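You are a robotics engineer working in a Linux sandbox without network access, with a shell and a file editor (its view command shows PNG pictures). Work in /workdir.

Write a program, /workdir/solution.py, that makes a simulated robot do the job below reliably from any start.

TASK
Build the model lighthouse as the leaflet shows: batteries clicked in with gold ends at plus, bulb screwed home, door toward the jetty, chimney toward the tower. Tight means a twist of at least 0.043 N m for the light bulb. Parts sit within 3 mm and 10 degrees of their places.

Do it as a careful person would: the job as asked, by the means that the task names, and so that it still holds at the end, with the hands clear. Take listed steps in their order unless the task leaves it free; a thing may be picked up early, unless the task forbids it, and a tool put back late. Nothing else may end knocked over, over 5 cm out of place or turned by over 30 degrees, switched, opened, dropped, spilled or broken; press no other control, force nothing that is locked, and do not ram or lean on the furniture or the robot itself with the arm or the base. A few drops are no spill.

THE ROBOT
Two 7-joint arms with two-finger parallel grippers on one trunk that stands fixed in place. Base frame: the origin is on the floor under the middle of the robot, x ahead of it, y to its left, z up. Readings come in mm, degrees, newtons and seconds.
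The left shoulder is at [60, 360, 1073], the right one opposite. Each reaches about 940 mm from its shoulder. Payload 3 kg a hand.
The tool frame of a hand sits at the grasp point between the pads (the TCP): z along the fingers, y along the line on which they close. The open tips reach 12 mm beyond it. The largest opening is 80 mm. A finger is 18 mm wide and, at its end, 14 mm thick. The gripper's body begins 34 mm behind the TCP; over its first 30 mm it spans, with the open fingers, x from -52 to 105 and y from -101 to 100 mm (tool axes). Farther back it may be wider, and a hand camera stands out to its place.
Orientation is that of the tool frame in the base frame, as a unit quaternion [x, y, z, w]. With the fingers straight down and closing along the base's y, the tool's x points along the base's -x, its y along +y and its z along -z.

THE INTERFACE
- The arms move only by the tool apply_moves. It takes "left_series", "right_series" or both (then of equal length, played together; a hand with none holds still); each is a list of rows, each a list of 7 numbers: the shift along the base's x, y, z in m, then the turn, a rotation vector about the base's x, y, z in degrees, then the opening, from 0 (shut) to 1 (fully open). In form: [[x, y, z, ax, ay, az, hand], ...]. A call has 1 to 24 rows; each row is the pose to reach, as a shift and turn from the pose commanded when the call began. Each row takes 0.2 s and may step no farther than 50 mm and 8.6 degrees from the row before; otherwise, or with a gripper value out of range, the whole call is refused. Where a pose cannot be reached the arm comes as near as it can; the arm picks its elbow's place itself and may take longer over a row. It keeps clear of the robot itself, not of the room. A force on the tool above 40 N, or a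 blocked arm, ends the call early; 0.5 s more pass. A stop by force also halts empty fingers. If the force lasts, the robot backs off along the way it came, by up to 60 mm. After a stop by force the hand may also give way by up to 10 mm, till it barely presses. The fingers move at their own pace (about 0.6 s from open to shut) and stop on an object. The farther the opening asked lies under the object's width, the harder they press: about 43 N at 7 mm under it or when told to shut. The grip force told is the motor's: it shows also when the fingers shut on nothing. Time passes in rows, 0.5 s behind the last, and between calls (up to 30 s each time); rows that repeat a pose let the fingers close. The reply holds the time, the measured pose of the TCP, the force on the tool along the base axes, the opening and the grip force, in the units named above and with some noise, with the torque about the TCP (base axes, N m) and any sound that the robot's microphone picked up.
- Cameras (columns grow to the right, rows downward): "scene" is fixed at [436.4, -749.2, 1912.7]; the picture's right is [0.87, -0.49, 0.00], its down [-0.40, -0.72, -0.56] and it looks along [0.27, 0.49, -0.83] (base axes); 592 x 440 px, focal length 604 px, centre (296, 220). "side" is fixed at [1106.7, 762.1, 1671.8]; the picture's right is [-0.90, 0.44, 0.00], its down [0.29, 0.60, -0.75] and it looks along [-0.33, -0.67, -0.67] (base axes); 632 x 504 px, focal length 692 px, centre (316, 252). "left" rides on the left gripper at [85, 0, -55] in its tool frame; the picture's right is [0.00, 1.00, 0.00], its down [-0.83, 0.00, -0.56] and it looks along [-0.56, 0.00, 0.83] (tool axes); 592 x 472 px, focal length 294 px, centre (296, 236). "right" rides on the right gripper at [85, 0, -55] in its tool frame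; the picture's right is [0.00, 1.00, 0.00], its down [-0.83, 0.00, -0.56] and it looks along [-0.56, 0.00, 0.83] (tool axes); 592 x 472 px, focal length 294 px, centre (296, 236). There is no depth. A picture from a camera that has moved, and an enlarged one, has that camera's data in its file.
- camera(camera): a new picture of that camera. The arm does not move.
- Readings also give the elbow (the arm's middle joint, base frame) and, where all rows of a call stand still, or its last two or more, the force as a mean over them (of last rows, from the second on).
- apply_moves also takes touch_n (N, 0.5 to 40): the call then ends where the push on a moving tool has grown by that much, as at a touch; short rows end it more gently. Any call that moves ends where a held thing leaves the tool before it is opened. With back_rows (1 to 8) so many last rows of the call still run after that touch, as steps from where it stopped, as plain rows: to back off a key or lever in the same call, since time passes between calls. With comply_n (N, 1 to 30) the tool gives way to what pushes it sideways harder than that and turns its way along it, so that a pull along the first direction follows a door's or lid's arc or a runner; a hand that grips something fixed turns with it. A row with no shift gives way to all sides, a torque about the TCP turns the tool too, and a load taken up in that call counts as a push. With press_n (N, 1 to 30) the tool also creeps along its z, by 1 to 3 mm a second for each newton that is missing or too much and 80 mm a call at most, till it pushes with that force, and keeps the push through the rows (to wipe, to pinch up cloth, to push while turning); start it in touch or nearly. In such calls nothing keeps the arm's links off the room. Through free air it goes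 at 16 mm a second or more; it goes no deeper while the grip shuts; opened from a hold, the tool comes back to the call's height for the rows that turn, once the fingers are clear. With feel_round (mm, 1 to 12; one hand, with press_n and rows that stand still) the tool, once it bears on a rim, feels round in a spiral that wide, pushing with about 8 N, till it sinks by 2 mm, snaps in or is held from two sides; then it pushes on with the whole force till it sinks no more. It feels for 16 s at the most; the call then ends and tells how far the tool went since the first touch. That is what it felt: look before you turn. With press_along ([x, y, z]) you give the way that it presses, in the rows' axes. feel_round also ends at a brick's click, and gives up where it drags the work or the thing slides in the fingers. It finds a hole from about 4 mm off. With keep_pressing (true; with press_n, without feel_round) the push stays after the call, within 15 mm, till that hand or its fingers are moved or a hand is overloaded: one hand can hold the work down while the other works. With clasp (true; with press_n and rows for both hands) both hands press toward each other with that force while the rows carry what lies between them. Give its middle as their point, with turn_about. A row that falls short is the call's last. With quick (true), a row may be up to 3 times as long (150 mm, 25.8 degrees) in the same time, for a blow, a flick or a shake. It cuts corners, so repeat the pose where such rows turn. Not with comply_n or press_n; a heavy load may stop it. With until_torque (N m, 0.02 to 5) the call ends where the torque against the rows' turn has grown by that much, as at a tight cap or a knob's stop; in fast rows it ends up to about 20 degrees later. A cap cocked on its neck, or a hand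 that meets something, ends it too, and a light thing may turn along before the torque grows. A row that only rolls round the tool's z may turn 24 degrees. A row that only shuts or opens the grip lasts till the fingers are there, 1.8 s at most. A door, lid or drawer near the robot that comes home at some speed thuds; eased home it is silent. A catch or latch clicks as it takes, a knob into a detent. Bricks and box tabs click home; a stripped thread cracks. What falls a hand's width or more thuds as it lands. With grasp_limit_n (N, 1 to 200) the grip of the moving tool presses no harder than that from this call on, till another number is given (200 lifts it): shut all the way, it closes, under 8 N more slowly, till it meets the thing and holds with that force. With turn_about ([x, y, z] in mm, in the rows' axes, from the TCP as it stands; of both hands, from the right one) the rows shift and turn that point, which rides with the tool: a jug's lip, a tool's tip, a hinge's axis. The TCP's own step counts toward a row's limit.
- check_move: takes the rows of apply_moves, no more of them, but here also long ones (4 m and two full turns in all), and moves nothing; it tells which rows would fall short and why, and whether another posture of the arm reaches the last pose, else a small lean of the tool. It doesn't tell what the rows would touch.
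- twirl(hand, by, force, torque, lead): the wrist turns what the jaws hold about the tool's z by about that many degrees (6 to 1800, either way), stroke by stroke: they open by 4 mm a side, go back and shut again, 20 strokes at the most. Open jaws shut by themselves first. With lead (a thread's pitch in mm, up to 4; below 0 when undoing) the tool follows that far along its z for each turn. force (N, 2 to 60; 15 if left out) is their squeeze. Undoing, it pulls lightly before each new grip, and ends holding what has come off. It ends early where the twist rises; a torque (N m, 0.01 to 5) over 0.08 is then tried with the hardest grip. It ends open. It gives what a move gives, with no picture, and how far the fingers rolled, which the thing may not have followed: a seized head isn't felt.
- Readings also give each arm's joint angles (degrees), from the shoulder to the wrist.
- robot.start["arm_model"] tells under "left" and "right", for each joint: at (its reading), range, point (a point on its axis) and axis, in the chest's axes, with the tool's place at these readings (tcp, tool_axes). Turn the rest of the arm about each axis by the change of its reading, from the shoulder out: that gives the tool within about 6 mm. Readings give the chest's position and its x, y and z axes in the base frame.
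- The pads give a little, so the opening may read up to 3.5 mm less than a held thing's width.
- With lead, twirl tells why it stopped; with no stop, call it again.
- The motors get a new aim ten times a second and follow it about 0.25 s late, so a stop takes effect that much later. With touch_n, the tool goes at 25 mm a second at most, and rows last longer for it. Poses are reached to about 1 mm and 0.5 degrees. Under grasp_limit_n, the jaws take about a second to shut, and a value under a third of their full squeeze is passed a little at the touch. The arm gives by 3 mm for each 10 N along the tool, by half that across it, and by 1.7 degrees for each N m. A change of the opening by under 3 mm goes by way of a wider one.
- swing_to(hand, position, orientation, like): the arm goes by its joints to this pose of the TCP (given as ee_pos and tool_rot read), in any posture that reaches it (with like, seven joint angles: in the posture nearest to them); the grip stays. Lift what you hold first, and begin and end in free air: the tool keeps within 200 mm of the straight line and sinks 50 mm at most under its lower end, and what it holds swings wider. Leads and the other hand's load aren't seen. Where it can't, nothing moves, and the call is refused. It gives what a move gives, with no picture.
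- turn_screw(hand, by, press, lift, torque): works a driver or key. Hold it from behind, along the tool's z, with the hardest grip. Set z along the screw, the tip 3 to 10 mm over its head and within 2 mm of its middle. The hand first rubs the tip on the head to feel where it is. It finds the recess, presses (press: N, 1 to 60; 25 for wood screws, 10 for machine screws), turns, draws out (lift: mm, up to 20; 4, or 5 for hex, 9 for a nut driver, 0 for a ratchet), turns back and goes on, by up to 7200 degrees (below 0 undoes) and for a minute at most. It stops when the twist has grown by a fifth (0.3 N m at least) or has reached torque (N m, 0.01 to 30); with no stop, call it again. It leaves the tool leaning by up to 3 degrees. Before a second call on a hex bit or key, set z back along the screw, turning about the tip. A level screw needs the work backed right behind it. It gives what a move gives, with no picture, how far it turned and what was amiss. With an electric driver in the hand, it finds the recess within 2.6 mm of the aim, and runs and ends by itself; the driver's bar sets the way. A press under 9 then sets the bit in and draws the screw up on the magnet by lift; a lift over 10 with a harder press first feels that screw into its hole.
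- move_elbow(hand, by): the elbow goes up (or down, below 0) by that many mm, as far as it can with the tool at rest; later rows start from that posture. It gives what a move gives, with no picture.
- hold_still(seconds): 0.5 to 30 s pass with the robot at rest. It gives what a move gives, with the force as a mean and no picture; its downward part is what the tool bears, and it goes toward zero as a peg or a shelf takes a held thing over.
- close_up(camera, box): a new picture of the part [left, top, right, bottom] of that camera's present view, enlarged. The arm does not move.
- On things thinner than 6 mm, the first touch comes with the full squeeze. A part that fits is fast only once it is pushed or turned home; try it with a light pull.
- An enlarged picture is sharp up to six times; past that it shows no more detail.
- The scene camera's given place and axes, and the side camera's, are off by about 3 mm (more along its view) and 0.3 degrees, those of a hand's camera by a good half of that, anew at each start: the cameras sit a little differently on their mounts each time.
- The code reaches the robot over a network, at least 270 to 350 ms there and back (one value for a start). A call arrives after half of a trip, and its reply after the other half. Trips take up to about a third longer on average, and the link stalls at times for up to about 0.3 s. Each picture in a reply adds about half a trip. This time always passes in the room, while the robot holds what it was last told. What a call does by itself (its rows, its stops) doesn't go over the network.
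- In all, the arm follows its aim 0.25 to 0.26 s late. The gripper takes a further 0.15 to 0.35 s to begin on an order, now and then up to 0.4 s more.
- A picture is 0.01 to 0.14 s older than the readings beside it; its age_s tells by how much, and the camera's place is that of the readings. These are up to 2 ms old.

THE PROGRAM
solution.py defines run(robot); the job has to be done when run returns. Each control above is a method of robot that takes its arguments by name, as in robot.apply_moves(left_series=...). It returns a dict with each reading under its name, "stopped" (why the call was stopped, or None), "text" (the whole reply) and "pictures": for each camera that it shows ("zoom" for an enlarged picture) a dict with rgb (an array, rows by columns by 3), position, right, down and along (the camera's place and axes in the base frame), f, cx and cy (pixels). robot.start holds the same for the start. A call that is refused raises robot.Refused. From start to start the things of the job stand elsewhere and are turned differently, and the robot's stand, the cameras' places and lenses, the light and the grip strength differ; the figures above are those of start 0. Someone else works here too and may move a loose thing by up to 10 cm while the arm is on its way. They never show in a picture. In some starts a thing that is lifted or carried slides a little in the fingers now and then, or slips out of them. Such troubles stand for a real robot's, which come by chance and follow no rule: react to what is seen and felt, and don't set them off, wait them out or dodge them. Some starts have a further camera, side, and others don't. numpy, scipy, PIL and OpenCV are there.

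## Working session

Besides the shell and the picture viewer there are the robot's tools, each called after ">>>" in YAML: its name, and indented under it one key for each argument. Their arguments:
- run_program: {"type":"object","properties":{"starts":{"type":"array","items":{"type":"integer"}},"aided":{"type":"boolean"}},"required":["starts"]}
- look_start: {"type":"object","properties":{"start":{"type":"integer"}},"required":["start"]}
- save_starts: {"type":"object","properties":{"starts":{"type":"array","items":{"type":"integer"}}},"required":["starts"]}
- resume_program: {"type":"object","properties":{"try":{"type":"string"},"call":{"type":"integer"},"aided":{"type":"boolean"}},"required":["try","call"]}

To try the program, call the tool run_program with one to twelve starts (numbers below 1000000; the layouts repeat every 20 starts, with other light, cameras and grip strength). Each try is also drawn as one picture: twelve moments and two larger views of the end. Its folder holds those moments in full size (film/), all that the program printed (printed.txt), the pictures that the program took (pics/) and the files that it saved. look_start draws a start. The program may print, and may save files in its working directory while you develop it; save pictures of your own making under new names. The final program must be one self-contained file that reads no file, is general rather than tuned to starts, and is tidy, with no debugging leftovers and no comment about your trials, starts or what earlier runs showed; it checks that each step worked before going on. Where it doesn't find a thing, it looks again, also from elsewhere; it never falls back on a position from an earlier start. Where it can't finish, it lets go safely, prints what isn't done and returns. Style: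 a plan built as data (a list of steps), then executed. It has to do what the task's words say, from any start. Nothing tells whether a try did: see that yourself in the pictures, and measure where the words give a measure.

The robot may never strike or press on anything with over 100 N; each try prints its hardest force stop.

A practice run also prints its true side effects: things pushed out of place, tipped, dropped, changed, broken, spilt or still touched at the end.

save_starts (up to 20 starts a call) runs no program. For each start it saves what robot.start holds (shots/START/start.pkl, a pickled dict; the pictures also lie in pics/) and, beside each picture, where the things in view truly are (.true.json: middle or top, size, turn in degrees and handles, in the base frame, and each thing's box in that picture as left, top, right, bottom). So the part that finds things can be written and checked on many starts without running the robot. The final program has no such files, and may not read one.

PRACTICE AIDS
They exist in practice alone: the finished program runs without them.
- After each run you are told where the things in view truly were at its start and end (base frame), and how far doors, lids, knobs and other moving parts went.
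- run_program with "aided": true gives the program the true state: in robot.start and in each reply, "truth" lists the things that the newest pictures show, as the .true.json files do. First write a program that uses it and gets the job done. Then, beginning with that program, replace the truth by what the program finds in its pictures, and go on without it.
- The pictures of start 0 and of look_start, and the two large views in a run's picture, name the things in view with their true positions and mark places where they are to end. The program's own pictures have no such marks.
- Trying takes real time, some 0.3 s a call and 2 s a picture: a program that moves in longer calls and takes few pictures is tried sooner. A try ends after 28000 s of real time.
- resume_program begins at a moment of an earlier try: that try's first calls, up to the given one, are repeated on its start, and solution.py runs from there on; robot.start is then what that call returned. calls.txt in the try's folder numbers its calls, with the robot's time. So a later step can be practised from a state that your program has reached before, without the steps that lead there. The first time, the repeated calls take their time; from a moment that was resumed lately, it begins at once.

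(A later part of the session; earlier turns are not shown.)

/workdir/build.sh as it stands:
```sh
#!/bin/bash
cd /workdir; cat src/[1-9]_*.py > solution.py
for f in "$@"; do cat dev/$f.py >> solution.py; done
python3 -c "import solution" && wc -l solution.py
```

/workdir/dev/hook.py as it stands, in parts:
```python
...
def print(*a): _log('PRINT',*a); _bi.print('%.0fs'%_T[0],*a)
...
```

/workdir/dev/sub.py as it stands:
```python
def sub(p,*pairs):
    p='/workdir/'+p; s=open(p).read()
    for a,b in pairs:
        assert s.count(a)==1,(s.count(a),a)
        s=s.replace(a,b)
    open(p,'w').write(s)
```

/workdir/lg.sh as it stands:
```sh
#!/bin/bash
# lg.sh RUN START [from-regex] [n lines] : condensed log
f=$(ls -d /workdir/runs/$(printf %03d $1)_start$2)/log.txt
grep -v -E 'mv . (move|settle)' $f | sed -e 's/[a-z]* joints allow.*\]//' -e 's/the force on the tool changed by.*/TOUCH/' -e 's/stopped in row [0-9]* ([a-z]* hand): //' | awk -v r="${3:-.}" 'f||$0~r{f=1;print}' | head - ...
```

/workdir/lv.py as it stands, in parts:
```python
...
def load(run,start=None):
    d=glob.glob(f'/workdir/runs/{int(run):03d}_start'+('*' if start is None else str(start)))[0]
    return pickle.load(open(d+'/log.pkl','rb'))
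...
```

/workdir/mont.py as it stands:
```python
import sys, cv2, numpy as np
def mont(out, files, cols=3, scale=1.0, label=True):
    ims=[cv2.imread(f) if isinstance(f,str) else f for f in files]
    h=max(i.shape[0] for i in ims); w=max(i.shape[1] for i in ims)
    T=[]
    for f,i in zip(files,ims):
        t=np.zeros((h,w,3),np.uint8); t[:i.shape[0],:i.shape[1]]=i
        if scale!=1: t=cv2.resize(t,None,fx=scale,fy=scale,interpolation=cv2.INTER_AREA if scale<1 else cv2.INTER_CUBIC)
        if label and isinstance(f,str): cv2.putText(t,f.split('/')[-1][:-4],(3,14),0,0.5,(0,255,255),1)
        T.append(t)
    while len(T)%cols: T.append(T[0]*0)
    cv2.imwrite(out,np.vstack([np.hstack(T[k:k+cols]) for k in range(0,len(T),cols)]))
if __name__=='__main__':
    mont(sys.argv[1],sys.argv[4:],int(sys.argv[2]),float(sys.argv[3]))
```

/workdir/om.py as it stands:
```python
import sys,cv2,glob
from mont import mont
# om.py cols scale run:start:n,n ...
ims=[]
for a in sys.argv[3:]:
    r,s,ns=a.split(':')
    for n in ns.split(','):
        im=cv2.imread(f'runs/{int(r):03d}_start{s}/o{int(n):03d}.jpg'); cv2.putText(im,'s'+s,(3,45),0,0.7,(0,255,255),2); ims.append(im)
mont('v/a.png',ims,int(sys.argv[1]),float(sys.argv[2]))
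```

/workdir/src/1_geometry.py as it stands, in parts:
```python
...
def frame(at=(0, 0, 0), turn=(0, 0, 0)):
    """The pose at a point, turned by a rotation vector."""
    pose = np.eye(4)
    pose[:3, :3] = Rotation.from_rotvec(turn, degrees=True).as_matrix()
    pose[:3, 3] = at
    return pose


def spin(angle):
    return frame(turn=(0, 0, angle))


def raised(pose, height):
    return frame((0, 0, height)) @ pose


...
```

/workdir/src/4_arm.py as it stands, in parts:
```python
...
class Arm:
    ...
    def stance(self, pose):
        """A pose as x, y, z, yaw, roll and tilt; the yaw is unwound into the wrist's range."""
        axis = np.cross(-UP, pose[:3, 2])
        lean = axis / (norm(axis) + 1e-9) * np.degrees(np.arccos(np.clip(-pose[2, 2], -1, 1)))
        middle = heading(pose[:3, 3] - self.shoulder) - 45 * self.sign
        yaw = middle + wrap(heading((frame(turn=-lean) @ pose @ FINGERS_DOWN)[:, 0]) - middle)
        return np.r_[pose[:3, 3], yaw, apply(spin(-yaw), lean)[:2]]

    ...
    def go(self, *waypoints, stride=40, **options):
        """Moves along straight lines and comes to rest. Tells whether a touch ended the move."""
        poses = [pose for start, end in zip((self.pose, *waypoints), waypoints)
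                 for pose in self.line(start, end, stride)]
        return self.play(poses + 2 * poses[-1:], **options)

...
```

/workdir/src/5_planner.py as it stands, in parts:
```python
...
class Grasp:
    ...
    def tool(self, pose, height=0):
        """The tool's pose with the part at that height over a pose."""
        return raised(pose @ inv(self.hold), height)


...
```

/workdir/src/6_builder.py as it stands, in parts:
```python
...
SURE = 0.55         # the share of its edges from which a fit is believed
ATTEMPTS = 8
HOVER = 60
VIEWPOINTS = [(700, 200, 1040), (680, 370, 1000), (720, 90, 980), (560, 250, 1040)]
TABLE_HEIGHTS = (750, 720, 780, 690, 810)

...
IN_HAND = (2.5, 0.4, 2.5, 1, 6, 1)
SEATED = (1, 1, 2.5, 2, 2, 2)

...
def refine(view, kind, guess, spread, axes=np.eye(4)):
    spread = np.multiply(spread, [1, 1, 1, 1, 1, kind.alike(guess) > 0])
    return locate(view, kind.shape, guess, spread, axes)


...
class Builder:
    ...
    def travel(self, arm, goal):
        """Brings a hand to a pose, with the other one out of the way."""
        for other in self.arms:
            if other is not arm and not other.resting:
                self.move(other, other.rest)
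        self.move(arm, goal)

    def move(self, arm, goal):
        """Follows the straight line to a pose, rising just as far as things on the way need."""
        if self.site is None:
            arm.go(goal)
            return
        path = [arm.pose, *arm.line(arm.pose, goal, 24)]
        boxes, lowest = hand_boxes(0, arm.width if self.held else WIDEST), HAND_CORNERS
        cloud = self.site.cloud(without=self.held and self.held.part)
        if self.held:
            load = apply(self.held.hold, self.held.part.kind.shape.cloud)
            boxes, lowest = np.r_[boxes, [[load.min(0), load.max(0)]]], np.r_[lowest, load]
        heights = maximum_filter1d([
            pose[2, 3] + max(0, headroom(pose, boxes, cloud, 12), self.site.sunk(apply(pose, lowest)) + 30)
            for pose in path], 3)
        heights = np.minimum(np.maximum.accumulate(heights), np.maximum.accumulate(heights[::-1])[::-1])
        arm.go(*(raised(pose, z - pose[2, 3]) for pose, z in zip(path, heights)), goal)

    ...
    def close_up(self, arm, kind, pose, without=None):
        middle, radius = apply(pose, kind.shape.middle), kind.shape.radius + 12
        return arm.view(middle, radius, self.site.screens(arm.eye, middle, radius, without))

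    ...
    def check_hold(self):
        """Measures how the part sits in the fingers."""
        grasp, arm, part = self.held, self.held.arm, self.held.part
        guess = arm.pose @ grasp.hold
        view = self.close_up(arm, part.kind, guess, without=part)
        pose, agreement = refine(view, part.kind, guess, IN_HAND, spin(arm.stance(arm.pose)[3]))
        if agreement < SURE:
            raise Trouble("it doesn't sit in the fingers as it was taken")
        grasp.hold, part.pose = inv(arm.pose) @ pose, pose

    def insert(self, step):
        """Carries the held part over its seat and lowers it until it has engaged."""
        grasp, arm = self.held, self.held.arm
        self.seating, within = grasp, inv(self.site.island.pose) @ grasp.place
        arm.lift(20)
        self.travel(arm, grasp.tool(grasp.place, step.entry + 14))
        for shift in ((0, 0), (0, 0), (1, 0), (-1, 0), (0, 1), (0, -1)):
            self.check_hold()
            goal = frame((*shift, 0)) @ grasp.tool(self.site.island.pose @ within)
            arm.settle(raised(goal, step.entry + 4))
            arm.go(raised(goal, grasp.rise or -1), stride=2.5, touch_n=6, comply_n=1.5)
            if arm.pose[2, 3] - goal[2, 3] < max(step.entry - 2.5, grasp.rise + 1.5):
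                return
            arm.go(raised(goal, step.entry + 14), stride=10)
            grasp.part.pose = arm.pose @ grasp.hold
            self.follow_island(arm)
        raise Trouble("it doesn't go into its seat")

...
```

```bash
cd /workdir && python3 - <<'E'
import sys; sys.path.insert(0,'dev')
from sub import sub
sub('src/6_builder.py',
("HOVER = 60\n","HOVER = 60\nSWAY = 18           # the room left for a part to slide or swing in the fingers\n"),
("[[load.min(0), load.max(0)]]","[[load.min(0) - SWAY, load.max(0) + SWAY]]"),
('''        guess = arm.pose @ grasp.hold
        view = self.close_up(arm, part.kind, guess, without=part)
        pose, agreement = refine(view, part.kind, guess, IN_HAND, spin(arm.stance(arm.pose)[3]))
        if agreement < SURE:
''','''        view = self.close_up(arm, part.kind, arm.pose @ grasp.hold, without=part)
        axes = spin(arm.stance(arm.pose)[3])
        pose, agreement = refine(view, part.kind, arm.pose @ grasp.hold, IN_HAND, axes)
        if agreement < 0.72:
            other, better = max((refine(view, part.kind, arm.pose @ frame(turn=(0, swing, 0)) @ grasp.hold,
                                        SLID, axes) for swing in range(-90, 91, 15)),
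                                key=lambda result: result[1])
            if better > agreement + 0.1:
                pose, agreement = other, better
        if agreement < SURE:
'''),
("SEATED = (1,","SLID = (7, 0.4, 7, 1, 7, 1)\nSEATED = (1,"),
('''        self.travel(arm, grasp.tool(grasp.place, step.entry + 14))
''','''        self.travel(arm, grasp.tool(grasp.place, step.entry + 12 + SWAY))
'''),
("arm.go(raised(goal, step.entry + 14), stride=10)","arm.go(raised(goal, step.entry + 12 + SWAY), stride=10)"),
("ATTEMPTS = 8","ATTEMPTS = 4"),
)
E
./build.sh hook; cat > st.py <<'E'
# st.py RUN : one line per notable event
import sys,glob,re
for d in sorted(glob.glob('/workdir/runs/%03d_start*'%int(sys.argv[1])),key=lambda d:int(d.split('start')[1])):
    print('==',d.split('_')[1])
    for l in open(d+'/log.txt'):
        a=[[float(x) for x in m.split()] for m in re.findall(r'\[([-0-9. ]+)\]',l)]
        if 'PRINT' in l and 'built' not in l or 'Traceback' in l: print('  ',l.strip()[:130])
        elif 'check_hold' in l and float(l.split(' q')[1][:4])>0.55 and (max(map(abs,a[1]))>1.5 or max(map(abs,a[2]))>3): print('  ',l.strip()[:130])
E
python3 st.py 16 | head -20
```

```text
1382 solution.py
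== start13
   277/129 PRINT cottage, attempt 1: it doesn't sit in the fingers as it was taken
   293/137 PRINT cottage, attempt 2: it isn't where it should be
   597/249 PRINT cottage, attempt 3: it is nowhere to be seen
   693/274 PRINT cottage, attempt 4: no hand can take it from where it lies to its seat
   698/275 PRINT cottage, attempt 5: no hand can take it from where it lies to its seat
   888/343 PRINT cottage, attempt 6: no hand can take it from where it lies to its seat
   909/344 PRINT cottage, attempt 7: no hand can take it from where it lies to its seat
   911/345 PRINT cottage, attempt 8: no hand can take it from where it lies to its seat
   911/345 PRINT Stopped: gave up on the cottage
   920/348 PRINT Not done: cottage, roof, chimney, widest drum, wide drum, middling drum, narrow drum, narrowest drum, gallery, bulb,
== start14
   401/199   LOC 53 check_hold wide drum q0.97 c0.75 [761.4 -68.1 910.9] d [ 2.   0.1 -5.4] [-0.7  1.9  0. ] 0.2s
```

>>> run_program:
  starts: [13,15,16,17,18,19,8,9,10,11]
  aided: true

```text
start 13: the program ran to its end; ended at 908 s after 385 calls; force stops 0; side effects: none; picture: runs/022_start13/film.png
truly, at the start (base frame, mm): cottage middle [845.0, -290.0, 764.0], turned -90.0 degrees; cottage roof middle [755.0, -292.0, 768.0], turned -90.0 degrees; chimney middle [687.0, -355.0, 761.0], turned -90.0 degrees; jetty middle [683.0, -280.0, 754.0], turned -90.0 degrees; widest tower drum middle [850.0, 95.0, 760.0], turned -90.0 degrees; wide tower drum middle [760.0, 30.0, 760.0], turned -90.0 degrees; middling tower drum middle [825.0, 170.0, 760.0], turned -90.0 degrees; narrow tower drum middle [760.0, 108.0, 760.0], turned -90.0 degrees; narrowest tower drum middle [747.0, 175.0, 760.0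], turned -90.0 degrees; gallery middle [850.0, 8.0, 755.0], turned -90.0 degrees; lantern middle [840.0, -390.0, 765.0], turned -90.0 degrees; lantern dome middle [765.0, -392.0, 766.0], turned -90.0 degrees; battery middle [690.0, 130.0, 756.0], turned -90.0 degrees; battery middle [690.0, 40.0, 756.0], turned -90.0 degrees; light bulb middle [695.0, -415.0, 766.0], turned -90.0 degrees; orange t-shirt middle [717.0, 315.0, 765.0]
truly, at the end (base frame, mm): cottage middle [759.0, -163.0, 788.0], turned -90.0 degrees; cottage roof middle [758.0, -163.0, 818.0], turned -90.0 degrees; chimney middle [758.0, -146.0, 841.0], turned -91.0 degrees; jetty middle [690.0, -155.0, 763.0], turned -90.0 degrees; widest tower drum middle [760.0, -69.0, 784.0], turned -78.0 degrees; wide tower drum middle [760.0, -69.0, 808.0], turned -80.0 degrees; middling tower drum middle [760.0, -69.0, 832.0], turned -140.0 degrees; narrow tower drum middle [761.0, -69.0, 856.0], turned -161.0 degrees; narrowest tower drum middle [760.0, -69.0, 879.0], turned 162.0 degrees; gallery middle [760.0, -69.0, 899.0], turned -46.0 degrees; lantern middle [760.0, -68.0, 916.0], turned -5.0 degrees; lantern dome middle [759.0, -68.0, 945.0], turned 20.0 degrees; battery middle [747.0, -163.0, 782.0], turned -90.0 degrees; battery middle [772.0, -163.0, 783.0], turned -90.0 degrees; light bulb middle [761.0, -69.0, 909.0], turned 42.0 degrees; teal t-shirt middle [698.0, -555.0, 762.0]
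908s The lighthouse is built.

start 15: the program ran to its end; ended at 849 s after 361 calls; force stops 0; side effects: none; picture: runs/022_start15/film.png
truly, at the start (base frame, mm): cottage middle [845.0, -290.0, 764.0], turned -90.0 degrees; cottage roof middle [755.0, -292.0, 768.0], turned -90.0 degrees; chimney middle [687.0, -355.0, 761.0], turned -90.0 degrees; jetty middle [683.0, -280.0, 754.0], turned -90.0 degrees; widest tower drum middle [850.0, 95.0, 760.0], turned -90.0 degrees; wide tower drum middle [760.0, 30.0, 760.0], turned -90.0 degrees; middling tower drum middle [825.0, 170.0, 760.0], turned -90.0 degrees; narrow tower drum middle [760.0, 108.0, 760.0], turned -90.0 degrees; narrowest tower drum middle [747.0, 175.0, 760.0], turned -90.0 degrees; gallery middle [850.0, 8.0, 755.0], turned -90.0 degrees; lantern middle [840.0, -390.0, 765.0], turned -90.0 degrees; lantern dome middle [765.0, -392.0, 766.0], turned -90.0 degrees; battery middle [690.0, 130.0, 756.0], turned -90.0 degrees; battery middle [690.0, 40.0, 756.0], turned -90.0 degrees; light bulb middle [695.0, -415.0, 766.0], turned -90.0 degrees; orange t-shirt middle [717.0, 315.0, 765.0]
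truly, at the end (base frame, mm): cottage middle [761.0, -163.0, 788.0], turned -90.0 degrees; cottage roof middle [761.0, -162.0, 818.0], turned -90.0 degrees; chimney middle [761.0, -144.0, 841.0], turned -90.0 degrees; jetty middle [691.0, -156.0, 763.0], turned -90.0 degrees; widest tower drum middle [760.0, -69.0, 784.0], turned -58.0 degrees; wide tower drum middle [760.0, -68.0, 808.0], turned -81.0 degrees; middling tower drum middle [760.0, -68.0, 832.0], turned -142.0 degrees; narrow tower drum middle [761.0, -69.0, 856.0], turned -161.0 degrees; narrowest tower drum middle [761.0, -69.0, 879.0], turned 159.0 degrees; gallery middle [760.0, -69.0, 899.0], turned -66.0 degrees; lantern middle [760.0, -68.0, 916.0], turned -10.0 degrees; lantern dome middle [760.0, -68.0, 945.0], turned 27.0 degrees; battery middle [748.0, -163.0, 782.0], turned -91.0 degrees; battery middle [772.0, -163.0, 782.0], turned -91.0 degrees; light bulb middle [760.0, -69.0, 909.0], turned 43.0 degrees; teal t-shirt middle [698.0, -555.0, 762.0]
849s The lighthouse is built.

start 16: the program ran to its end; ended at 328 s after 161 calls; force stops 0; side effects: none; picture: runs/022_start16/film.png
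truly, at the start (base frame, mm): cottage middle [845.0, -290.0, 764.0], turned -90.0 degrees; cottage roof middle [755.0, -292.0, 768.0], turned -90.0 degrees; chimney middle [687.0, -355.0, 761.0], turned -90.0 degrees; jetty middle [683.0, -280.0, 754.0], turned -90.0 degrees; widest tower drum middle [850.0, 95.0, 760.0], turned -90.0 degrees; wide tower drum middle [760.0, 30.0, 760.0], turned -90.0 degrees; middling tower drum middle [825.0, 170.0, 760.0], turned -90.0 degrees; narrow tower drum middle [760.0, 108.0, 760.0], turned -90.0 degrees; narrowest tower drum middle [747.0, 175.0, 760.0], turned -90.0 degrees; gallery middle [850.0, 8.0, 755.0], turned -90.0 degrees; lantern middle [840.0, -390.0, 765.0], turned -90.0 degrees; lantern dome middle [765.0, -392.0, 766.0], turned -90.0 degrees; battery middle [690.0, 130.0, 756.0], turned -90.0 degrees; battery middle [690.0, 40.0, 756.0], turned -90.0 degrees; light bulb middle [695.0, -415.0, 766.0], turned -90.0 degrees; orange t-shirt middle [717.0, 315.0, 765.0]
truly, at the end (base frame, mm): cottage middle [856.0, -230.0, 764.0], turned -91.0 degrees; cottage roof middle [755.0, -292.0, 768.0], turned -90.0 degrees; chimney middle [687.0, -355.0, 761.0], turned -90.0 degrees; jetty middle [690.0, -155.0, 763.0], turned -90.0 degrees; widest tower drum middle [850.0, 95.0, 760.0], turned -90.0 degrees; wide tower drum middle [760.0, 30.0, 760.0], turned -90.0 degrees; middling tower drum middle [825.0, 170.0, 760.0], turned -90.0 degrees; narrow tower drum middle [760.0, 108.0, 760.0], turned -90.0 degrees; narrowest tower drum middle [747.0, 175.0, 760.0], turned -90.0 degrees; gallery middle [850.0, 8.0, 755.0], turned -90.0 degrees; lantern middle [840.0, -390.0, 765.0], turned -90.0 degrees;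 lantern dome middle [765.0, -392.0, 766.0], turned -90.0 degrees; battery middle [748.0, -163.0, 782.0], turned -90.0 degrees; battery middle [772.0, -163.0, 783.0], turned -89.0 degrees; light bulb middle [695.0, -415.0, 766.0], turned -90.0 degrees; teal t-shirt middle [698.0, -555.0, 762.0]
246s cottage, attempt 1: it isn't where it should be
278s cottage, attempt 2: no hand can take it from where it lies to its seat
317s cottage, attempt 3: no hand can take it from where it lies to its seat
321s cottage, attempt 4: no hand can take it from where it lies to its seat
321s Stopped: gave up on the cottage
328s Not done: cottage, roof, chimney, widest drum, wide drum, middling drum, narrow drum, narrowest drum, gallery, bulb, lantern, dome

start 17: the program ran to its end; ended at 335 s after 156 calls; force stops 0; side effects: none; picture: runs/022_start17/film.png
truly, at the start (base frame, mm): cottage middle [845.0, -290.0, 764.0], turned -90.0 degrees; cottage roof middle [755.0, -292.0, 768.0], turned -90.0 degrees; chimney middle [687.0, -355.0, 761.0], turned -90.0 degrees; jetty middle [683.0, -280.0, 754.0], turned -90.0 degrees; widest tower drum middle [850.0, 95.0, 760.0], turned -90.0 degrees; wide tower drum middle [760.0, 30.0, 760.0], turned -90.0 degrees; middling tower drum middle [825.0, 170.0, 760.0], turned -90.0 degrees; narrow tower drum middle [760.0, 108.0, 760.0], turned -90.0 degrees; narrowest tower drum middle [747.0, 175.0, 760.0], turned -90.0 degrees; gallery middle [850.0, 8.0, 755.0], turned -90.0 degrees; lantern middle [840.0, -390.0, 765.0], turned -90.0 degrees; lantern dome middle [765.0, -392.0, 766.0], turned -90.0 degrees; battery middle [690.0, 130.0, 756.0], turned -90.0 degrees; battery middle [690.0, 40.0,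 756.0], turned -90.0 degrees; light bulb middle [695.0, -415.0, 766.0], turned -90.0 degrees; orange t-shirt middle [717.0, 315.0, 765.0]
truly, at the end (base frame, mm): cottage middle [824.0, -313.0, 764.0], turned -87.0 degrees; cottage roof middle [755.0, -292.0, 768.0], turned -90.0 degrees; chimney middle [687.0, -355.0, 761.0], turned -90.0 degrees; jetty middle [690.0, -155.0, 763.0], turned -90.0 degrees; widest tower drum middle [850.0, 95.0, 760.0], turned -90.0 degrees; wide tower drum middle [760.0, 30.0, 760.0], turned -90.0 degrees; middling tower drum middle [825.0, 170.0, 760.0], turned -90.0 degrees; narrow tower drum middle [760.0, 108.0, 760.0], turned -90.0 degrees; narrowest tower drum middle [747.0, 175.0, 760.0], turned -90.0 degrees; gallery middle [850.0, 8.0, 755.0], turned -90.0 degrees; lantern middle [840.0, -390.0, 765.0], turned -90.0 degrees; lantern dome middle [765.0, -392.0, 766.0], turned -90.0 degrees; battery middle [748.0, -163.0, 782.0], turned -91.0 degrees; battery middle [772.0, -163.0, 782.0], turned -90.0 degrees; light bulb middle [695.0, -415.0, 766.0], turned -90.0 degrees; teal t-shirt middle [698.0, -555.0, 762.0]
191s battery, attempt 1: the right arm stopped: stopped in row 21 (right hand): the held thing left the tool; the commanded pose is now the measured one
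248s cottage, attempt 1: it isn't where it should be
281s cottage, attempt 2: no hand can take it from where it lies to its seat
322s cottage, attempt 3: no hand can take it from where it lies to its seat
327s cottage, attempt 4: no hand can take it from where it lies to its seat
327s Stopped: gave up on the cottage
335s Not done: cottage, roof, chimney, widest drum, wide drum, middling drum, narrow drum, narrowest drum, gallery, bulb, lantern, dome

start 18: the program ran to its end; ended at 253 s after 121 calls; force stops 0; side effects: none; picture: runs/022_start18/film.png
truly, at the start (base frame, mm): cottage middle [845.0, -290.0, 764.0], turned -90.0 degrees; cottage roof middle [755.0, -292.0, 768.0], turned -90.0 degrees; chimney middle [687.0, -355.0, 761.0], turned -90.0 degrees; jetty middle [683.0, -280.0, 754.0], turned -90.0 degrees; widest tower drum middle [850.0, 95.0, 760.0], turned -90.0 degrees; wide tower drum middle [760.0, 30.0, 760.0], turned -90.0 degrees; middling tower drum middle [825.0, 170.0, 760.0], turned -90.0 degrees; narrow tower drum middle [760.0, 108.0, 760.0], turned -90.0 degrees; narrowest tower drum middle [747.0, 175.0, 760.0], turned -90.0 degrees; gallery middle [850.0, 8.0, 755.0], turned -90.0 degrees; lantern middle [840.0, -390.0, 765.0], turned -90.0 degrees; lantern dome middle [765.0, -392.0, 766.0], turned -90.0 degrees; battery middle [690.0, 130.0, 756.0], turned -90.0 degrees; battery middle [690.0, 40.0, 756.0], turned -90.0 degrees; light bulb middle [695.0, -415.0, 766.0], turned -90.0 degrees; orange t-shirt middle [717.0, 315.0, 765.0]
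truly, at the end (base frame, mm): cottage middle [845.0, -290.0, 764.0], turned -90.0 degrees; cottage roof middle [755.0, -292.0, 768.0], turned -90.0 degrees; chimney middle [687.0, -355.0, 761.0], turned -90.0 degrees; jetty middle [683.0, -280.0, 754.0], turned -90.0 degrees; widest tower drum middle [850.0, 95.0, 760.0], turned -90.0 degrees; wide tower drum middle [760.0, 30.0, 760.0], turned -90.0 degrees; middling tower drum middle [825.0, 170.0, 760.0], turned -90.0 degrees; narrow tower drum middle [760.0, 108.0, 760.0], turned -90.0 degrees; narrowest tower drum middle [747.0, 175.0, 760.0], turned -90.0 degrees; gallery middle [850.0, 8.0, 755.0], turned -90.0 degrees; lantern middle [840.0, -390.0, 765.0], turned -90.0 degrees; lantern dome middle [765.0, -392.0, 766.0], turned -90.0 degrees; battery middle [698.0, 88.0, 755.0], turned -95.0 degrees; battery middle [772.0, -163.0, 782.0], turned -91.0 degrees; light bulb middle [695.0, -415.0, 766.0], turned -90.0 degrees; teal t-shirt middle [698.0, -555.0, 762.0]
189s battery, attempt 1: the right arm stopped: stopped in row 7 (right hand): the held thing left the tool; the commanded pose is now the measured one
213s battery, attempt 2: it doesn't sit right in its seat
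227s battery, attempt 3: it doesn't sit right in its seat
242s battery, attempt 4: it doesn't sit right in its seat
242s Stopped: gave up on the battery
253s Not done: battery, jetty, cottage, roof, chimney, widest drum, wide drum, middling drum, narrow drum, narrowest drum, gallery, bulb, lantern, dome

start 19: the program ran to its end; ended at 260 s after 120 calls; force stops 0; side effects: none; picture: runs/022_start19/film.png
truly, at the start (base frame, mm): cottage middle [845.0, -290.0, 764.0], turned -90.0 degrees; cottage roof middle [755.0, -292.0, 768.0], turned -90.0 degrees; chimney middle [687.0, -355.0, 761.0], turned -90.0 degrees; jetty middle [683.0, -280.0, 754.0], turned -90.0 degrees; widest tower drum middle [850.0, 95.0, 760.0], turned -90.0 degrees; wide tower drum middle [760.0, 30.0, 760.0], turned -90.0 degrees; middling tower drum middle [825.0, 170.0, 760.0], turned -90.0 degrees; narrow tower drum middle [760.0, 108.0, 760.0], turned -90.0 degrees; narrowest tower drum middle [747.0, 175.0, 760.0], turned -90.0 degrees; gallery middle [850.0, 8.0, 755.0], turned -90.0 degrees; lantern middle [840.0, -390.0, 765.0], turned -90.0 degrees; lantern dome middle [765.0, -392.0, 766.0], turned -90.0 degrees; battery middle [690.0, 130.0, 756.0], turned -90.0 degrees; battery middle [690.0, 40.0, 756.0], turned -90.0 degrees; light bulb middle [695.0, -415.0, 766.0], turned -90.0 degrees; orange t-shirt middle [717.0, 315.0, 765.0]
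truly, at the end (base frame, mm): cottage middle [845.0, -290.0, 764.0], turned -90.0 degrees; cottage roof middle [755.0, -292.0, 768.0], turned -90.0 degrees; chimney middle [687.0, -355.0, 761.0], turned -90.0 degrees; jetty middle [683.0, -280.0, 754.0], turned -90.0 degrees; widest tower drum middle [850.0, 95.0, 760.0], turned -90.0 degrees; wide tower drum middle [760.0, 30.0, 760.0], turned -90.0 degrees; middling tower drum middle [825.0, 170.0, 760.0], turned -90.0 degrees; narrow tower drum middle [760.0, 108.0, 760.0], turned -90.0 degrees; narrowest tower drum middle [747.0, 175.0, 760.0], turned -90.0 degrees; gallery middle [850.0, 8.0, 755.0], turned -90.0 degrees; lantern middle [840.0, -390.0, 765.0], turned -90.0 degrees; lantern dome middle [765.0, -392.0, 766.0], turned -90.0 degrees; battery middle [715.0, 2.0, 759.0], turned -95.0 degrees; battery middle [772.0, -162.0, 782.0], turned -90.0 degrees; light bulb middle [695.0, -415.0, 766.0], turned -90.0 degrees; teal t-shirt middle [698.0, -555.0, 762.0]
198s battery, attempt 1: the right arm stopped: stopped in row 13 (right hand): the held thing left the tool; the commanded pose is now the measured one
220s battery, attempt 2: it doesn't sit right in its seat
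235s battery, attempt 3: it doesn't sit right in its seat
249s battery, attempt 4: it doesn't sit right in its seat
249s Stopped: gave up on the battery
260s Not done: battery, jetty, cottage, roof, chimney, widest drum, wide drum, middling drum, narrow drum, narrowest drum, gallery, bulb, lantern, dome

start 8: the program ran to its end; ended at 931 s after 405 calls; force stops 0; side effects: none; picture: runs/022_start8/film.png
truly, at the start (base frame, mm): cottage middle [845.0, -290.0, 764.0], turned -90.0 degrees; cottage roof middle [755.0, -292.0, 768.0], turned -90.0 degrees; chimney middle [687.0, -355.0, 761.0], turned -90.0 degrees; jetty middle [683.0, -280.0, 754.0], turned -90.0 degrees; widest tower drum middle [850.0, 95.0, 760.0], turned -90.0 degrees; wide tower drum middle [760.0, 30.0, 760.0], turned -90.0 degrees; middling tower drum middle [825.0, 170.0, 760.0], turned -90.0 degrees; narrow tower drum middle [760.0, 108.0, 760.0], turned -90.0 degrees; narrowest tower drum middle [747.0, 175.0, 760.0], turned -90.0 degrees; gallery middle [850.0, 8.0, 755.0], turned -90.0 degrees; lantern middle [840.0, -390.0, 765.0], turned -90.0 degrees; lantern dome middle [765.0, -392.0, 766.0], turned -90.0 degrees; battery middle [690.0, 130.0, 756.0], turned -90.0 degrees; battery middle [690.0, 40.0, 756.0], turned -90.0 degrees; light bulb middle [695.0, -415.0, 766.0], turned -90.0 degrees; orange t-shirt middle [717.0, 315.0, 765.0]
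truly, at the end (base frame, mm): cottage middle [759.0, -162.0, 788.0], turned -91.0 degrees; cottage roof middle [760.0, -162.0, 818.0], turned -90.0 degrees; chimney middle [760.0, -144.0, 841.0], turned -90.0 degrees; jetty middle [690.0, -155.0, 763.0], turned -90.0 degrees; widest tower drum middle [759.0, -68.0, 784.0], turned -80.0 degrees; wide tower drum middle [759.0, -68.0, 808.0], turned -80.0 degrees; middling tower drum middle [760.0, -68.0, 832.0], turned -89.0 degrees; narrow tower drum middle [760.0, -67.0, 856.0], turned -170.0 degrees; narrowest tower drum middle [759.0, -68.0, 879.0], turned 160.0 degrees; gallery middle [760.0, -68.0, 899.0], turned -67.0 degrees; lantern middle [759.0, -67.0, 916.0], turned -8.0 degrees; lantern dome middle [759.0, -68.0, 945.0], turned 20.0 degrees; battery middle [748.0, -162.0, 782.0], turned -90.0 degrees; battery middle [772.0, -162.0, 782.0], turned -91.0 degrees; light bulb middle [760.0, -68.0, 909.0], turned 42.0 degrees; teal t-shirt middle [698.0, -555.0, 762.0]
464s middling drum, attempt 1: it isn't where it should be
931s The lighthouse is built.

start 9: the program ran to its end; ended at 904 s after 399 calls; force stops 0; side effects: none; picture: runs/022_start9/film.png
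truly, at the start (base frame, mm): cottage middle [845.0, -290.0, 764.0], turned -90.0 degrees; cottage roof middle [755.0, -292.0, 768.0], turned -90.0 degrees; chimney middle [687.0, -355.0, 761.0], turned -90.0 degrees; jetty middle [683.0, -280.0, 754.0], turned -90.0 degrees; widest tower drum middle [850.0, 95.0, 760.0], turned -90.0 degrees; wide tower drum middle [760.0, 30.0, 760.0], turned -90.0 degrees; middling tower drum middle [825.0, 170.0, 760.0], turned -90.0 degrees; narrow tower drum middle [760.0, 108.0, 760.0], turned -90.0 degrees; narrowest tower drum middle [747.0, 175.0, 760.0], turned -90.0 degrees; gallery middle [850.0, 8.0, 755.0], turned -90.0 degrees; lantern middle [840.0, -390.0, 765.0], turned -90.0 degrees; lantern dome middle [765.0, -392.0, 766.0], turned -90.0 degrees; battery middle [690.0, 130.0, 756.0], turned -90.0 degrees; battery middle [690.0, 40.0, 756.0], turned -90.0 degrees; light bulb middle [695.0, -415.0, 766.0], turned -90.0 degrees; orange t-shirt middle [717.0, 315.0, 765.0]
truly, at the end (base frame, mm): cottage middle [759.0, -163.0, 788.0], turned -90.0 degrees; cottage roof middle [759.0, -163.0, 818.0], turned -90.0 degrees; chimney middle [759.0, -145.0, 841.0], turned -90.0 degrees; jetty middle [690.0, -155.0, 763.0], turned -90.0 degrees; widest tower drum middle [760.0, -69.0, 784.0], turned -61.0 degrees; wide tower drum middle [760.0, -69.0, 808.0], turned -80.0 degrees; middling tower drum middle [760.0, -69.0, 832.0], turned -142.0 degrees; narrow tower drum middle [760.0, -69.0, 856.0], turned -171.0 degrees; narrowest tower drum middle [760.0, -68.0, 879.0], turned 159.0 degrees; gallery middle [760.0, -69.0, 899.0], turned -76.0 degrees; lantern middle [759.0, -68.0, 916.0], turned -9.0 degrees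; lantern dome middle [759.0, -68.0, 945.0], turned 21.0 degrees; battery middle [748.0, -163.0, 782.0], turned -90.0 degrees; battery middle [772.0, -163.0, 782.0], turned -90.0 degrees; light bulb middle [760.0, -69.0, 909.0], turned 43.0 degrees; teal t-shirt middle [698.0, -555.0, 762.0]
607s gallery, attempt 1: the fingers met something on their way down
904s The lighthouse is built.

start 10: the program ran to its end; ended at 1121 s after 487 calls; force stops 0; side effects: none; picture: runs/022_start10/film.png
truly, at the start (base frame, mm): cottage middle [845.0, -290.0, 764.0], turned -90.0 degrees; cottage roof middle [755.0, -292.0, 768.0], turned -90.0 degrees; chimney middle [687.0, -355.0, 761.0], turned -90.0 degrees; jetty middle [683.0, -280.0, 754.0], turned -90.0 degrees; widest tower drum middle [850.0, 95.0, 760.0], turned -90.0 degrees; wide tower drum middle [760.0, 30.0, 760.0], turned -90.0 degrees; middling tower drum middle [825.0, 170.0, 760.0], turned -90.0 degrees; narrow tower drum middle [760.0, 108.0, 760.0], turned -90.0 degrees; narrowest tower drum middle [747.0, 175.0, 760.0], turned -90.0 degrees; gallery middle [850.0, 8.0, 755.0], turned -90.0 degrees; lantern middle [840.0, -390.0, 765.0], turned -90.0 degrees; lantern dome middle [765.0, -392.0, 766.0], turned -90.0 degrees; battery middle [690.0, 130.0, 756.0], turned -90.0 degrees; battery middle [690.0, 40.0, 756.0], turned -90.0 degrees; light bulb middle [695.0, -415.0, 766.0], turned -90.0 degrees; orange t-shirt middle [717.0, 315.0, 765.0]
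truly, at the end (base frame, mm): cottage middle [760.0, -162.0, 788.0], turned -90.0 degrees; cottage roof middle [760.0, -161.0, 818.0], turned -90.0 degrees; chimney middle [760.0, -143.0, 841.0], turned -90.0 degrees; jetty middle [691.0, -155.0, 763.0], turned -90.0 degrees; widest tower drum middle [761.0, -68.0, 784.0], turned -80.0 degrees; wide tower drum middle [760.0, -68.0, 808.0], turned -102.0 degrees; middling tower drum middle [760.0, -69.0, 832.0], turned -141.0 degrees; narrow tower drum middle [760.0, -68.0, 856.0], turned -162.0 degrees; narrowest tower drum middle [761.0, -68.0, 879.0], turned 158.0 degrees; gallery middle [760.0, -68.0, 899.0], turned -46.0 degrees; lantern middle [759.0, -68.0, 916.0], turned -10.0 degrees; lantern dome middle [759.0, -69.0, 945.0], turned 21.0 degrees; battery middle [772.0, -163.0, 783.0], turned -90.0 degrees; battery middle [748.0, -163.0, 784.0], turned -89.0 degrees; light bulb middle [761.0, -69.0, 909.0], turned 46.0 degrees; teal t-shirt middle [698.0, -555.0, 762.0]
146s battery, attempt 1: the right arm stopped: stopped in row 7 (right hand): the held thing left the tool; the commanded pose is now the measured one
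519s wide drum, attempt 1: it has shifted
530s wide drum, attempt 2: it isn't where it should be
822s gallery, attempt 1: the left arm stopped: stopped in row 8 (left hand): the held thing left the tool; the commanded pose is now the measured one
1121s The lighthouse is built.

start 11: the program ran to its end; ended at 1104 s after 578 calls; force stops 0; side effects: none; picture: runs/022_start11/film.png
truly, at the start (base frame, mm): cottage middle [845.0, -290.0, 764.0], turned -90.0 degrees; cottage roof middle [755.0, -292.0, 768.0], turned -90.0 degrees; chimney middle [687.0, -355.0, 761.0], turned -90.0 degrees; jetty middle [683.0, -280.0, 754.0], turned -90.0 degrees; widest tower drum middle [850.0, 95.0, 760.0], turned -90.0 degrees; wide tower drum middle [760.0, 30.0, 760.0], turned -90.0 degrees; middling tower drum middle [825.0, 170.0, 760.0], turned -90.0 degrees; narrow tower drum middle [760.0, 108.0, 760.0], turned -90.0 degrees; narrowest tower drum middle [747.0, 175.0, 760.0], turned -90.0 degrees; gallery middle [850.0, 8.0, 755.0], turned -90.0 degrees; lantern middle [840.0, -390.0, 765.0], turned -90.0 degrees; lantern dome middle [765.0, -392.0, 766.0], turned -90.0 degrees; battery middle [690.0, 130.0, 756.0], turned -90.0 degrees; battery middle [690.0, 40.0, 756.0], turned -90.0 degrees; light bulb middle [695.0, -415.0, 766.0], turned -90.0 degrees; orange t-shirt middle [717.0, 315.0, 765.0]
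truly, at the end (base frame, mm): cottage middle [759.0, -145.0, 790.0], turned -91.0 degrees; cottage roof middle [758.0, -146.0, 820.0], turned -91.0 degrees; chimney middle [759.0, -130.0, 844.0], turned -91.0 degrees; jetty middle [691.0, -137.0, 766.0], turned -91.0 degrees; widest tower drum middle [762.0, -52.0, 790.0], turned -80.0 degrees; wide tower drum middle [761.0, -53.0, 814.0], turned -80.0 degrees; middling tower drum middle [761.0, -54.0, 838.0], turned -140.0 degrees; narrow tower drum middle [761.0, -55.0, 862.0], turned -169.0 degrees; narrowest tower drum middle [761.0, -56.0, 885.0], turned 162.0 degrees; gallery middle [762.0, -57.0, 905.0], turned -61.0 degrees; lantern middle [840.0, -390.0, 765.0], turned -90.0 degrees; lantern dome middle [765.0, -392.0, 766.0], turned -90.0 degrees; battery middle [748.0, -145.0, 784.0], turned -90.0 degrees; battery middle [772.0, -145.0, 784.0], turned -92.0 degrees; light bulb middle [695.0, -416.0, 766.0], turned -90.0 degrees; teal t-shirt middle [698.0, -555.0, 762.0]
740s bulb, attempt 1: it doesn't go into its seat
837s bulb, attempt 2: it doesn't go into its seat
960s bulb, attempt 3: it doesn't go into its seat
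1078s bulb, attempt 4: it doesn't go into its seat
1078s Stopped: gave up on the bulb
1104s Not done: bulb, lantern, dome
```

```bash
cd /workdir && ./lg.sh 22 11 'PLAN gallery' 200 | grep -v -E 'TRUE (cottage|chim|jetty|batt|light|.*drum|lantern)' | head -36; grep -E 'TRUE model' runs/022_start11/log.txt | head
```

```text
563/275 PLAN gallery left 6 cost 14.6 rise 0.0 [ 859.2   28.8  771.  -210.     0.    33. ] [ 766.8  132.7  771.  -120.     0.    33. ]
581/277   LOC 70 grip gallery q0.86 c1.00 [850.2   8.2 747.6] d [0.  1.6 0. ] [-0.  0.  0.] 0.2s
587/280     mv l grip<_c [ 858.8   30.8  771.3 -209.9    0.3   33.2] F [-1.3, 0.4, -1.3] w 18.5
587/281   LOC 71 grip gallery q0.90 c1.00 [850.2   8.1 747.6] d [ 0.  -0.1  0. ] [-0.  0. -0.] 0.3s
590/282     mv l set_opening<grip<_c [ 858.5   31.1  772.  -209.9    0.    33.2] F [0.5, 1.0, 3.3] w 5.4
592/283     mv l lift<bring [ 858.3   29.5  790.6 -209.9   -0.    33.1] F [-0.3, -0.2, 1.0] w 5.1
599/285     mv l set_down<bring [ 767.   132.7  778.1 -120.     0.2   33.3] F [-1.0, -0.2, 2.2] w 0.0 TOUCH
601/286     mv l set_opening<let_go<set_down [ 766.3  132.9  778.1 -119.8   -0.2   33.2] F [-0.6, -0.3, -0.1] w 13.0
603/287     mv l lift<let_go [ 766.6  131.7  823.3 -119.8   -0.2   33.2] F [0.1, 0.1, 0.1] w 13.0
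603/288   TRUE gallery [787.0, 119.0, 755.0] -17.0 0
603/288   LOC 72 bring gallery q0.84 c0.95 [786.4 119.1 747.6] d [-2.6 -4.5  0. ] [-0. -0.  0.] 0.2s
603/288 PLAN gallery left 54 cost 2.2 rise 0.0 [ 785.   117.4  765.1 -130.     0.    22. ] [ 757.9  -68.1  909.1 -190.3   -0.    22. ]
611/290   LOC 73 grip gallery q0.87 c1.00 [786.6 119.1 747.6] d [ 0.2 -0.1  0. ] [ 0.  0. -0.] 0.2s
615/292     mv l grip<_c [ 785.3  116.4  764.7 -130.3    0.    22. ] F [-0.3, 0.3, 0.1] w 69.9
615/293   LOC 74 grip gallery q0.83 c1.00 [786.6 119.3 747.6] d [0.  0.2 0. ] [-0.  0.  0.] 0.3s
618/294     mv l set_opening<grip<_c [ 785.3  116.4  764.8 -130.3    0.    22. ] F [-0.5, 0.3, -0.3] w 53.1
620/295     mv l lift<insert [ 784.2  116.9  785.5 -130.3    0.    22. ] F [0.2, -0.1, 0.0] w 53.1
625/297   TRUE gallery [760.0, -69.0, 940.0] -77.0 0
625/297   LOC 75 check_hold gallery q0.76 c1.00 [760.3 -69.2 932.1] d [-0.2 -0.3  0.3] [-0.1  0.  -0. ] 0.2s
633/301     mv l insert<bring [ 757.1  -68.3  908.5 -190.4    0.2   21.7] F [0.4, 0.5, 2.4] w 53.1
634/302     mv l set_opening<let_go<try_step [ 756.9  -68.2  907.5 -190.4    0.2   21.7] F [1.2, -0.6, 0.1] w 61.1
636/303     mv l lift<let_go [ 757.4  -68.4  952.5 -190.4    0.2   21.7] F [0.1, 0.2, -1.0] w 61.1
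636/304   TRUE gallery [759.0, -69.0, 899.0] -77.0 0
636/304   LOC 76 try_step gallery q0.88 c1.00 [759.7 -68.5 891.7] d [-0.5 -0.   0.1] [ 0.1 -0.  -0. ] 0.3s
636/304 PLAN bulb right 18 cost 5.3 rise 0.0 [ 694.9 -415.4  777.6  -60.     0.     0. ] [760.1 -68.5 920.4  69.7  -0.   -0. ]
653/309   LOC 77 grip bulb q0.93 c0.84 [ 694.9 -414.7  750.6] d [-0.   0.6  0. ] [-0.  0.  0.] 0.2s
664/316     mv r grip<_c [ 695.7 -414.9  778.   -60.1    0.     0. ] F [-0.4, 0.0, -0.1] w 34.1
664/317   LOC 78 grip bulb q0.84 c0.62 [ 694.6 -414.8  750.6] d [-0.3 -0.1  0. ] [ 0. -0.  0.] 0.2s
668/318     mv r set_opening<grip<_c [ 695.7 -414.9  778.1  -60.1    0.     0. ] F [-0.1, -0.6, 0.3] w 17.0
670/319     mv r lift<insert [ 694.5 -414.   797.   -60.1    0.     0. ] F [1.0, 0.3, 0.1] w 17.0
676/322   LOC 79 check_hold bulb q0.70 c0.56 [760.4 -69.3 931.4] d [ 0.2 -0.   0. ] [ 0.  -0.3 -0. ] 0.2s
676/322   LOC 80 <genexpr> bulb q0.60 c0.56 [767.1 -51.7 951.1] d [-9.  -0.  -7.6] [ 0.  -1.3  0. ] 0.2s
676/322   LOC 81 <genexpr> bulb q0.43 c0.51 [768.1 -48.7 944.6] d [-4.7  0.  -6.7] [ 0.  -0.2  0. ] 0.2s
676/322   LOC 82 <genexpr> bulb q0.73 c0.55 [766.4 -53.3 938.4] d [-6.9 -0.  -6.5] [-0.  -1.2 -0. ] 0.2s
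676/322   LOC 83 <genexpr> bulb q0.77 c0.55 [765.2 -56.6 933.5] d [-5.9 -0.  -5.7] [-0.  -0.7  0. ] 0.2s
676/322   LOC 84 <genexpr> bulb q0.45 c0.56 [763.7 -60.4 931.9] d [-3.7  0.  -2.7] [0.  1.4 0. ] 0.2s
11/4   TRUE model island [740.0, -120.0, 825.0] -90.0 0
700/336   TRUE model island [740.0, -121.0, 828.0] -90.0 2
740/365   TRUE model island [740.0, -118.0, 829.0] -90.0 2
786/388   TRUE model island [739.0, -104.0, 831.0] -91.0 3
922/468   TRUE model island [738.0, -104.0, 831.0] -91.0 3
932/475   TRUE model island [740.0, -105.0, 829.0] -91.0 2
```

```bash
cd /workdir && ./lg.sh 22 11 'LOC 85' 300 | grep -v -E 'TRUE (cottage|chim|jetty|batt|.*drum|lantern)' | grep -v 'genexpr.*q0.[0-7]' | head -40; python3 om.py 3 0.7 22:11:78,79,83,86,87,88
```

```text
676/322   LOC 85 <genexpr> bulb q0.84 c0.45 [761.8 -65.7 932.6] d [-2.8 -0.   0.5] [-0.   0.6 -0. ] 0.2s
676/322   LOC 86 <genexpr> bulb q0.80 c0.45 [761.  -67.7 930.7] d [ 1.4 -0.  -0.7] [ 0.  -2.1  0. ] 0.2s
690/329     mv r insert<bring [760.9 -65.2 927.5  69.6  -0.1  14.2] F [0.2, 0.9, 0.2] w 17.0 TOUCH
692/330     mv r insert<bring [761.1 -66.1 957.1  69.6  -0.1  14.3] F [-0.7, 0.7, 0.2] w 17.0
692/331   TRUE light bulb [760.0, -69.0, 946.0] 39.0 15
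692/331   LOC 93 follow_island island q0.67 c0.93 [ 739.4 -120.8  747.6] d [-0.5 -0.3  0. ] [0. 0. 0.] 0.7s
692/332   LOC 94 check_hold bulb q0.87 c0.45 [760.  -69.3 930.7] d [-0.3 -0.   0. ] [0.  0.6 0. ] 0.2s
698/334     mv r insert<bring [761.  -65.3 925.7  69.7  -0.1  13.8] F [-1.1, -1.0, -0.2] w 17.0 TOUCH
700/335     mv r insert<bring [760.6 -65.9 957.7  69.7  -0.1  13.8] F [-0.3, 0.2, 0.2] w 17.0
700/336   TRUE gallery [760.0, -73.0, 905.0] -74.0 2
700/336   TRUE light bulb [760.0, -69.0, 946.0] 40.0 0
700/336   TRUE model island [740.0, -121.0, 828.0] -90.0 2
700/336   LOC 95 follow_island island q0.48 c0.93 [ 740.2 -117.   747.6] d [0.8 3.8 0. ] [ 0.  -0.  -0.2] 0.6s
700/337   LOC 96 check_hold bulb q0.87 c0.73 [759.5 -69.  930.8] d [-0.1 -0.  -0.5] [-0.  -0.4  0. ] 0.2s
706/340     mv r insert<bring [762.3 -65.4 933.3  69.7  -0.3  14.2] F [0.0, -1.1, -0.3] w 17.0 TOUCH
708/341     mv r insert<bring [761.4 -66.1 958.7  69.7   0.1  14.2] F [0.0, -0.5, -0.1] w 17.0
708/342   TRUE light bulb [760.0, -69.0, 948.0] 40.0 1
708/342   LOC 97 follow_island island q0.49 c0.93 [ 740.4 -117.   747.6] d [1.  3.7 0. ] [ 0.  -0.  -0.2] 0.8s
708/343   LOC 98 check_hold bulb q0.83 c0.62 [760.4 -68.8 932.2] d [ 0.6 -0.   0.3] [0.  0.2 0. ] 0.2s
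713/345     mv r insert<bring [759.5 -65.9 933.   69.7  -0.2  14.1] F [0.1, -0.4, 2.5] w 17.0 TOUCH
715/346     mv r insert<bring [759.7 -65.7 957.3  69.7  -0.2  14.1] F [0.2, -0.3, -0.5] w 17.0
715/347   TRUE light bulb [759.0, -69.0, 947.0] 40.0 1
715/347   LOC 99 follow_island island q0.46 c0.93 [ 740.6 -116.8  747.6] d [1.2 4.  0. ] [ 0.  -0.  -0.2] 0.7s
715/348   LOC 100 check_hold bulb q0.87 c0.56 [758.9 -68.5 930.8] d [ 0. -0.  0.] [0.  0.3 0. ] 0.2s
724/353     mv r insert<bring [760.6 -65.5 933.   69.6   0.1  14.1] F [-0.3, -0.4, 2.0] w 17.0 TOUCH
726/354     mv r insert<bring [760.5 -66.5 957.6  69.7  -0.1  13.8] F [-0.1, -0.3, 0.0] w 17.0
726/355   TRUE light bulb [760.0, -69.0, 947.0] 40.0 1
726/355   LOC 101 follow_island island q0.48 c0.93 [ 740.5 -117.2  747.6] d [1.1 3.5 0. ] [ 0.  -0.  -0.2] 0.6s
726/356   LOC 102 check_hold bulb q0.90 c0.62 [759.7 -69.2 931.1] d [ 0. -0. -0.] [0.  0.2 0. ] 0.2s
738/363     mv r insert<bring [760.5 -66.8 929.6  69.6  -0.   13.9] F [-0.2, -1.0, 0.2] w 17.0 TOUCH
740/364     mv r insert<bring [760.6 -68.2 957.8  69.7  -0.   13.6] F [-1.1, -0.4, 1.0] w 17.0
740/365   TRUE gallery [759.0, -69.0, 905.0] -60.0 2
740/365   TRUE light bulb [760.0, -71.0, 948.0] 42.0 2
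740/365   TRUE model island [740.0, -118.0, 829.0] -90.0 2
740/365   LOC 103 follow_island island q0.43 c0.93 [ 740.1 -116.8  747.6] d [ 0.7  4.  -0. ] [ 0.   0.  -0.2] 0.7s
740/365 PRINT bulb, attempt 1: it doesn't go into its seat
743/366     mv r holds<free_hands<build<run [760.7 -68.2 957.8  69.7  -0.   13.6] F [0.1, 0.1, 0.0] w 17.0
752/369     mv r set_down<free_hands [ 696.9 -416.1  784.5  -60.3    0.1   13.3] F [0.4, -0.2, 0.2] w 17.0 TOUCH
754/370     mv r set_opening<let_go<set_down [ 697.  -416.1  784.5  -60.3    0.1   13.3] F [-0.4, 0.0, 0.4] w 25.1
756/371     mv r lift<let_go [ 695.8 -416.6  828.4  -60.3    0.1   13.3] F [0.1, -0.3, -0.1] w 25.1
```

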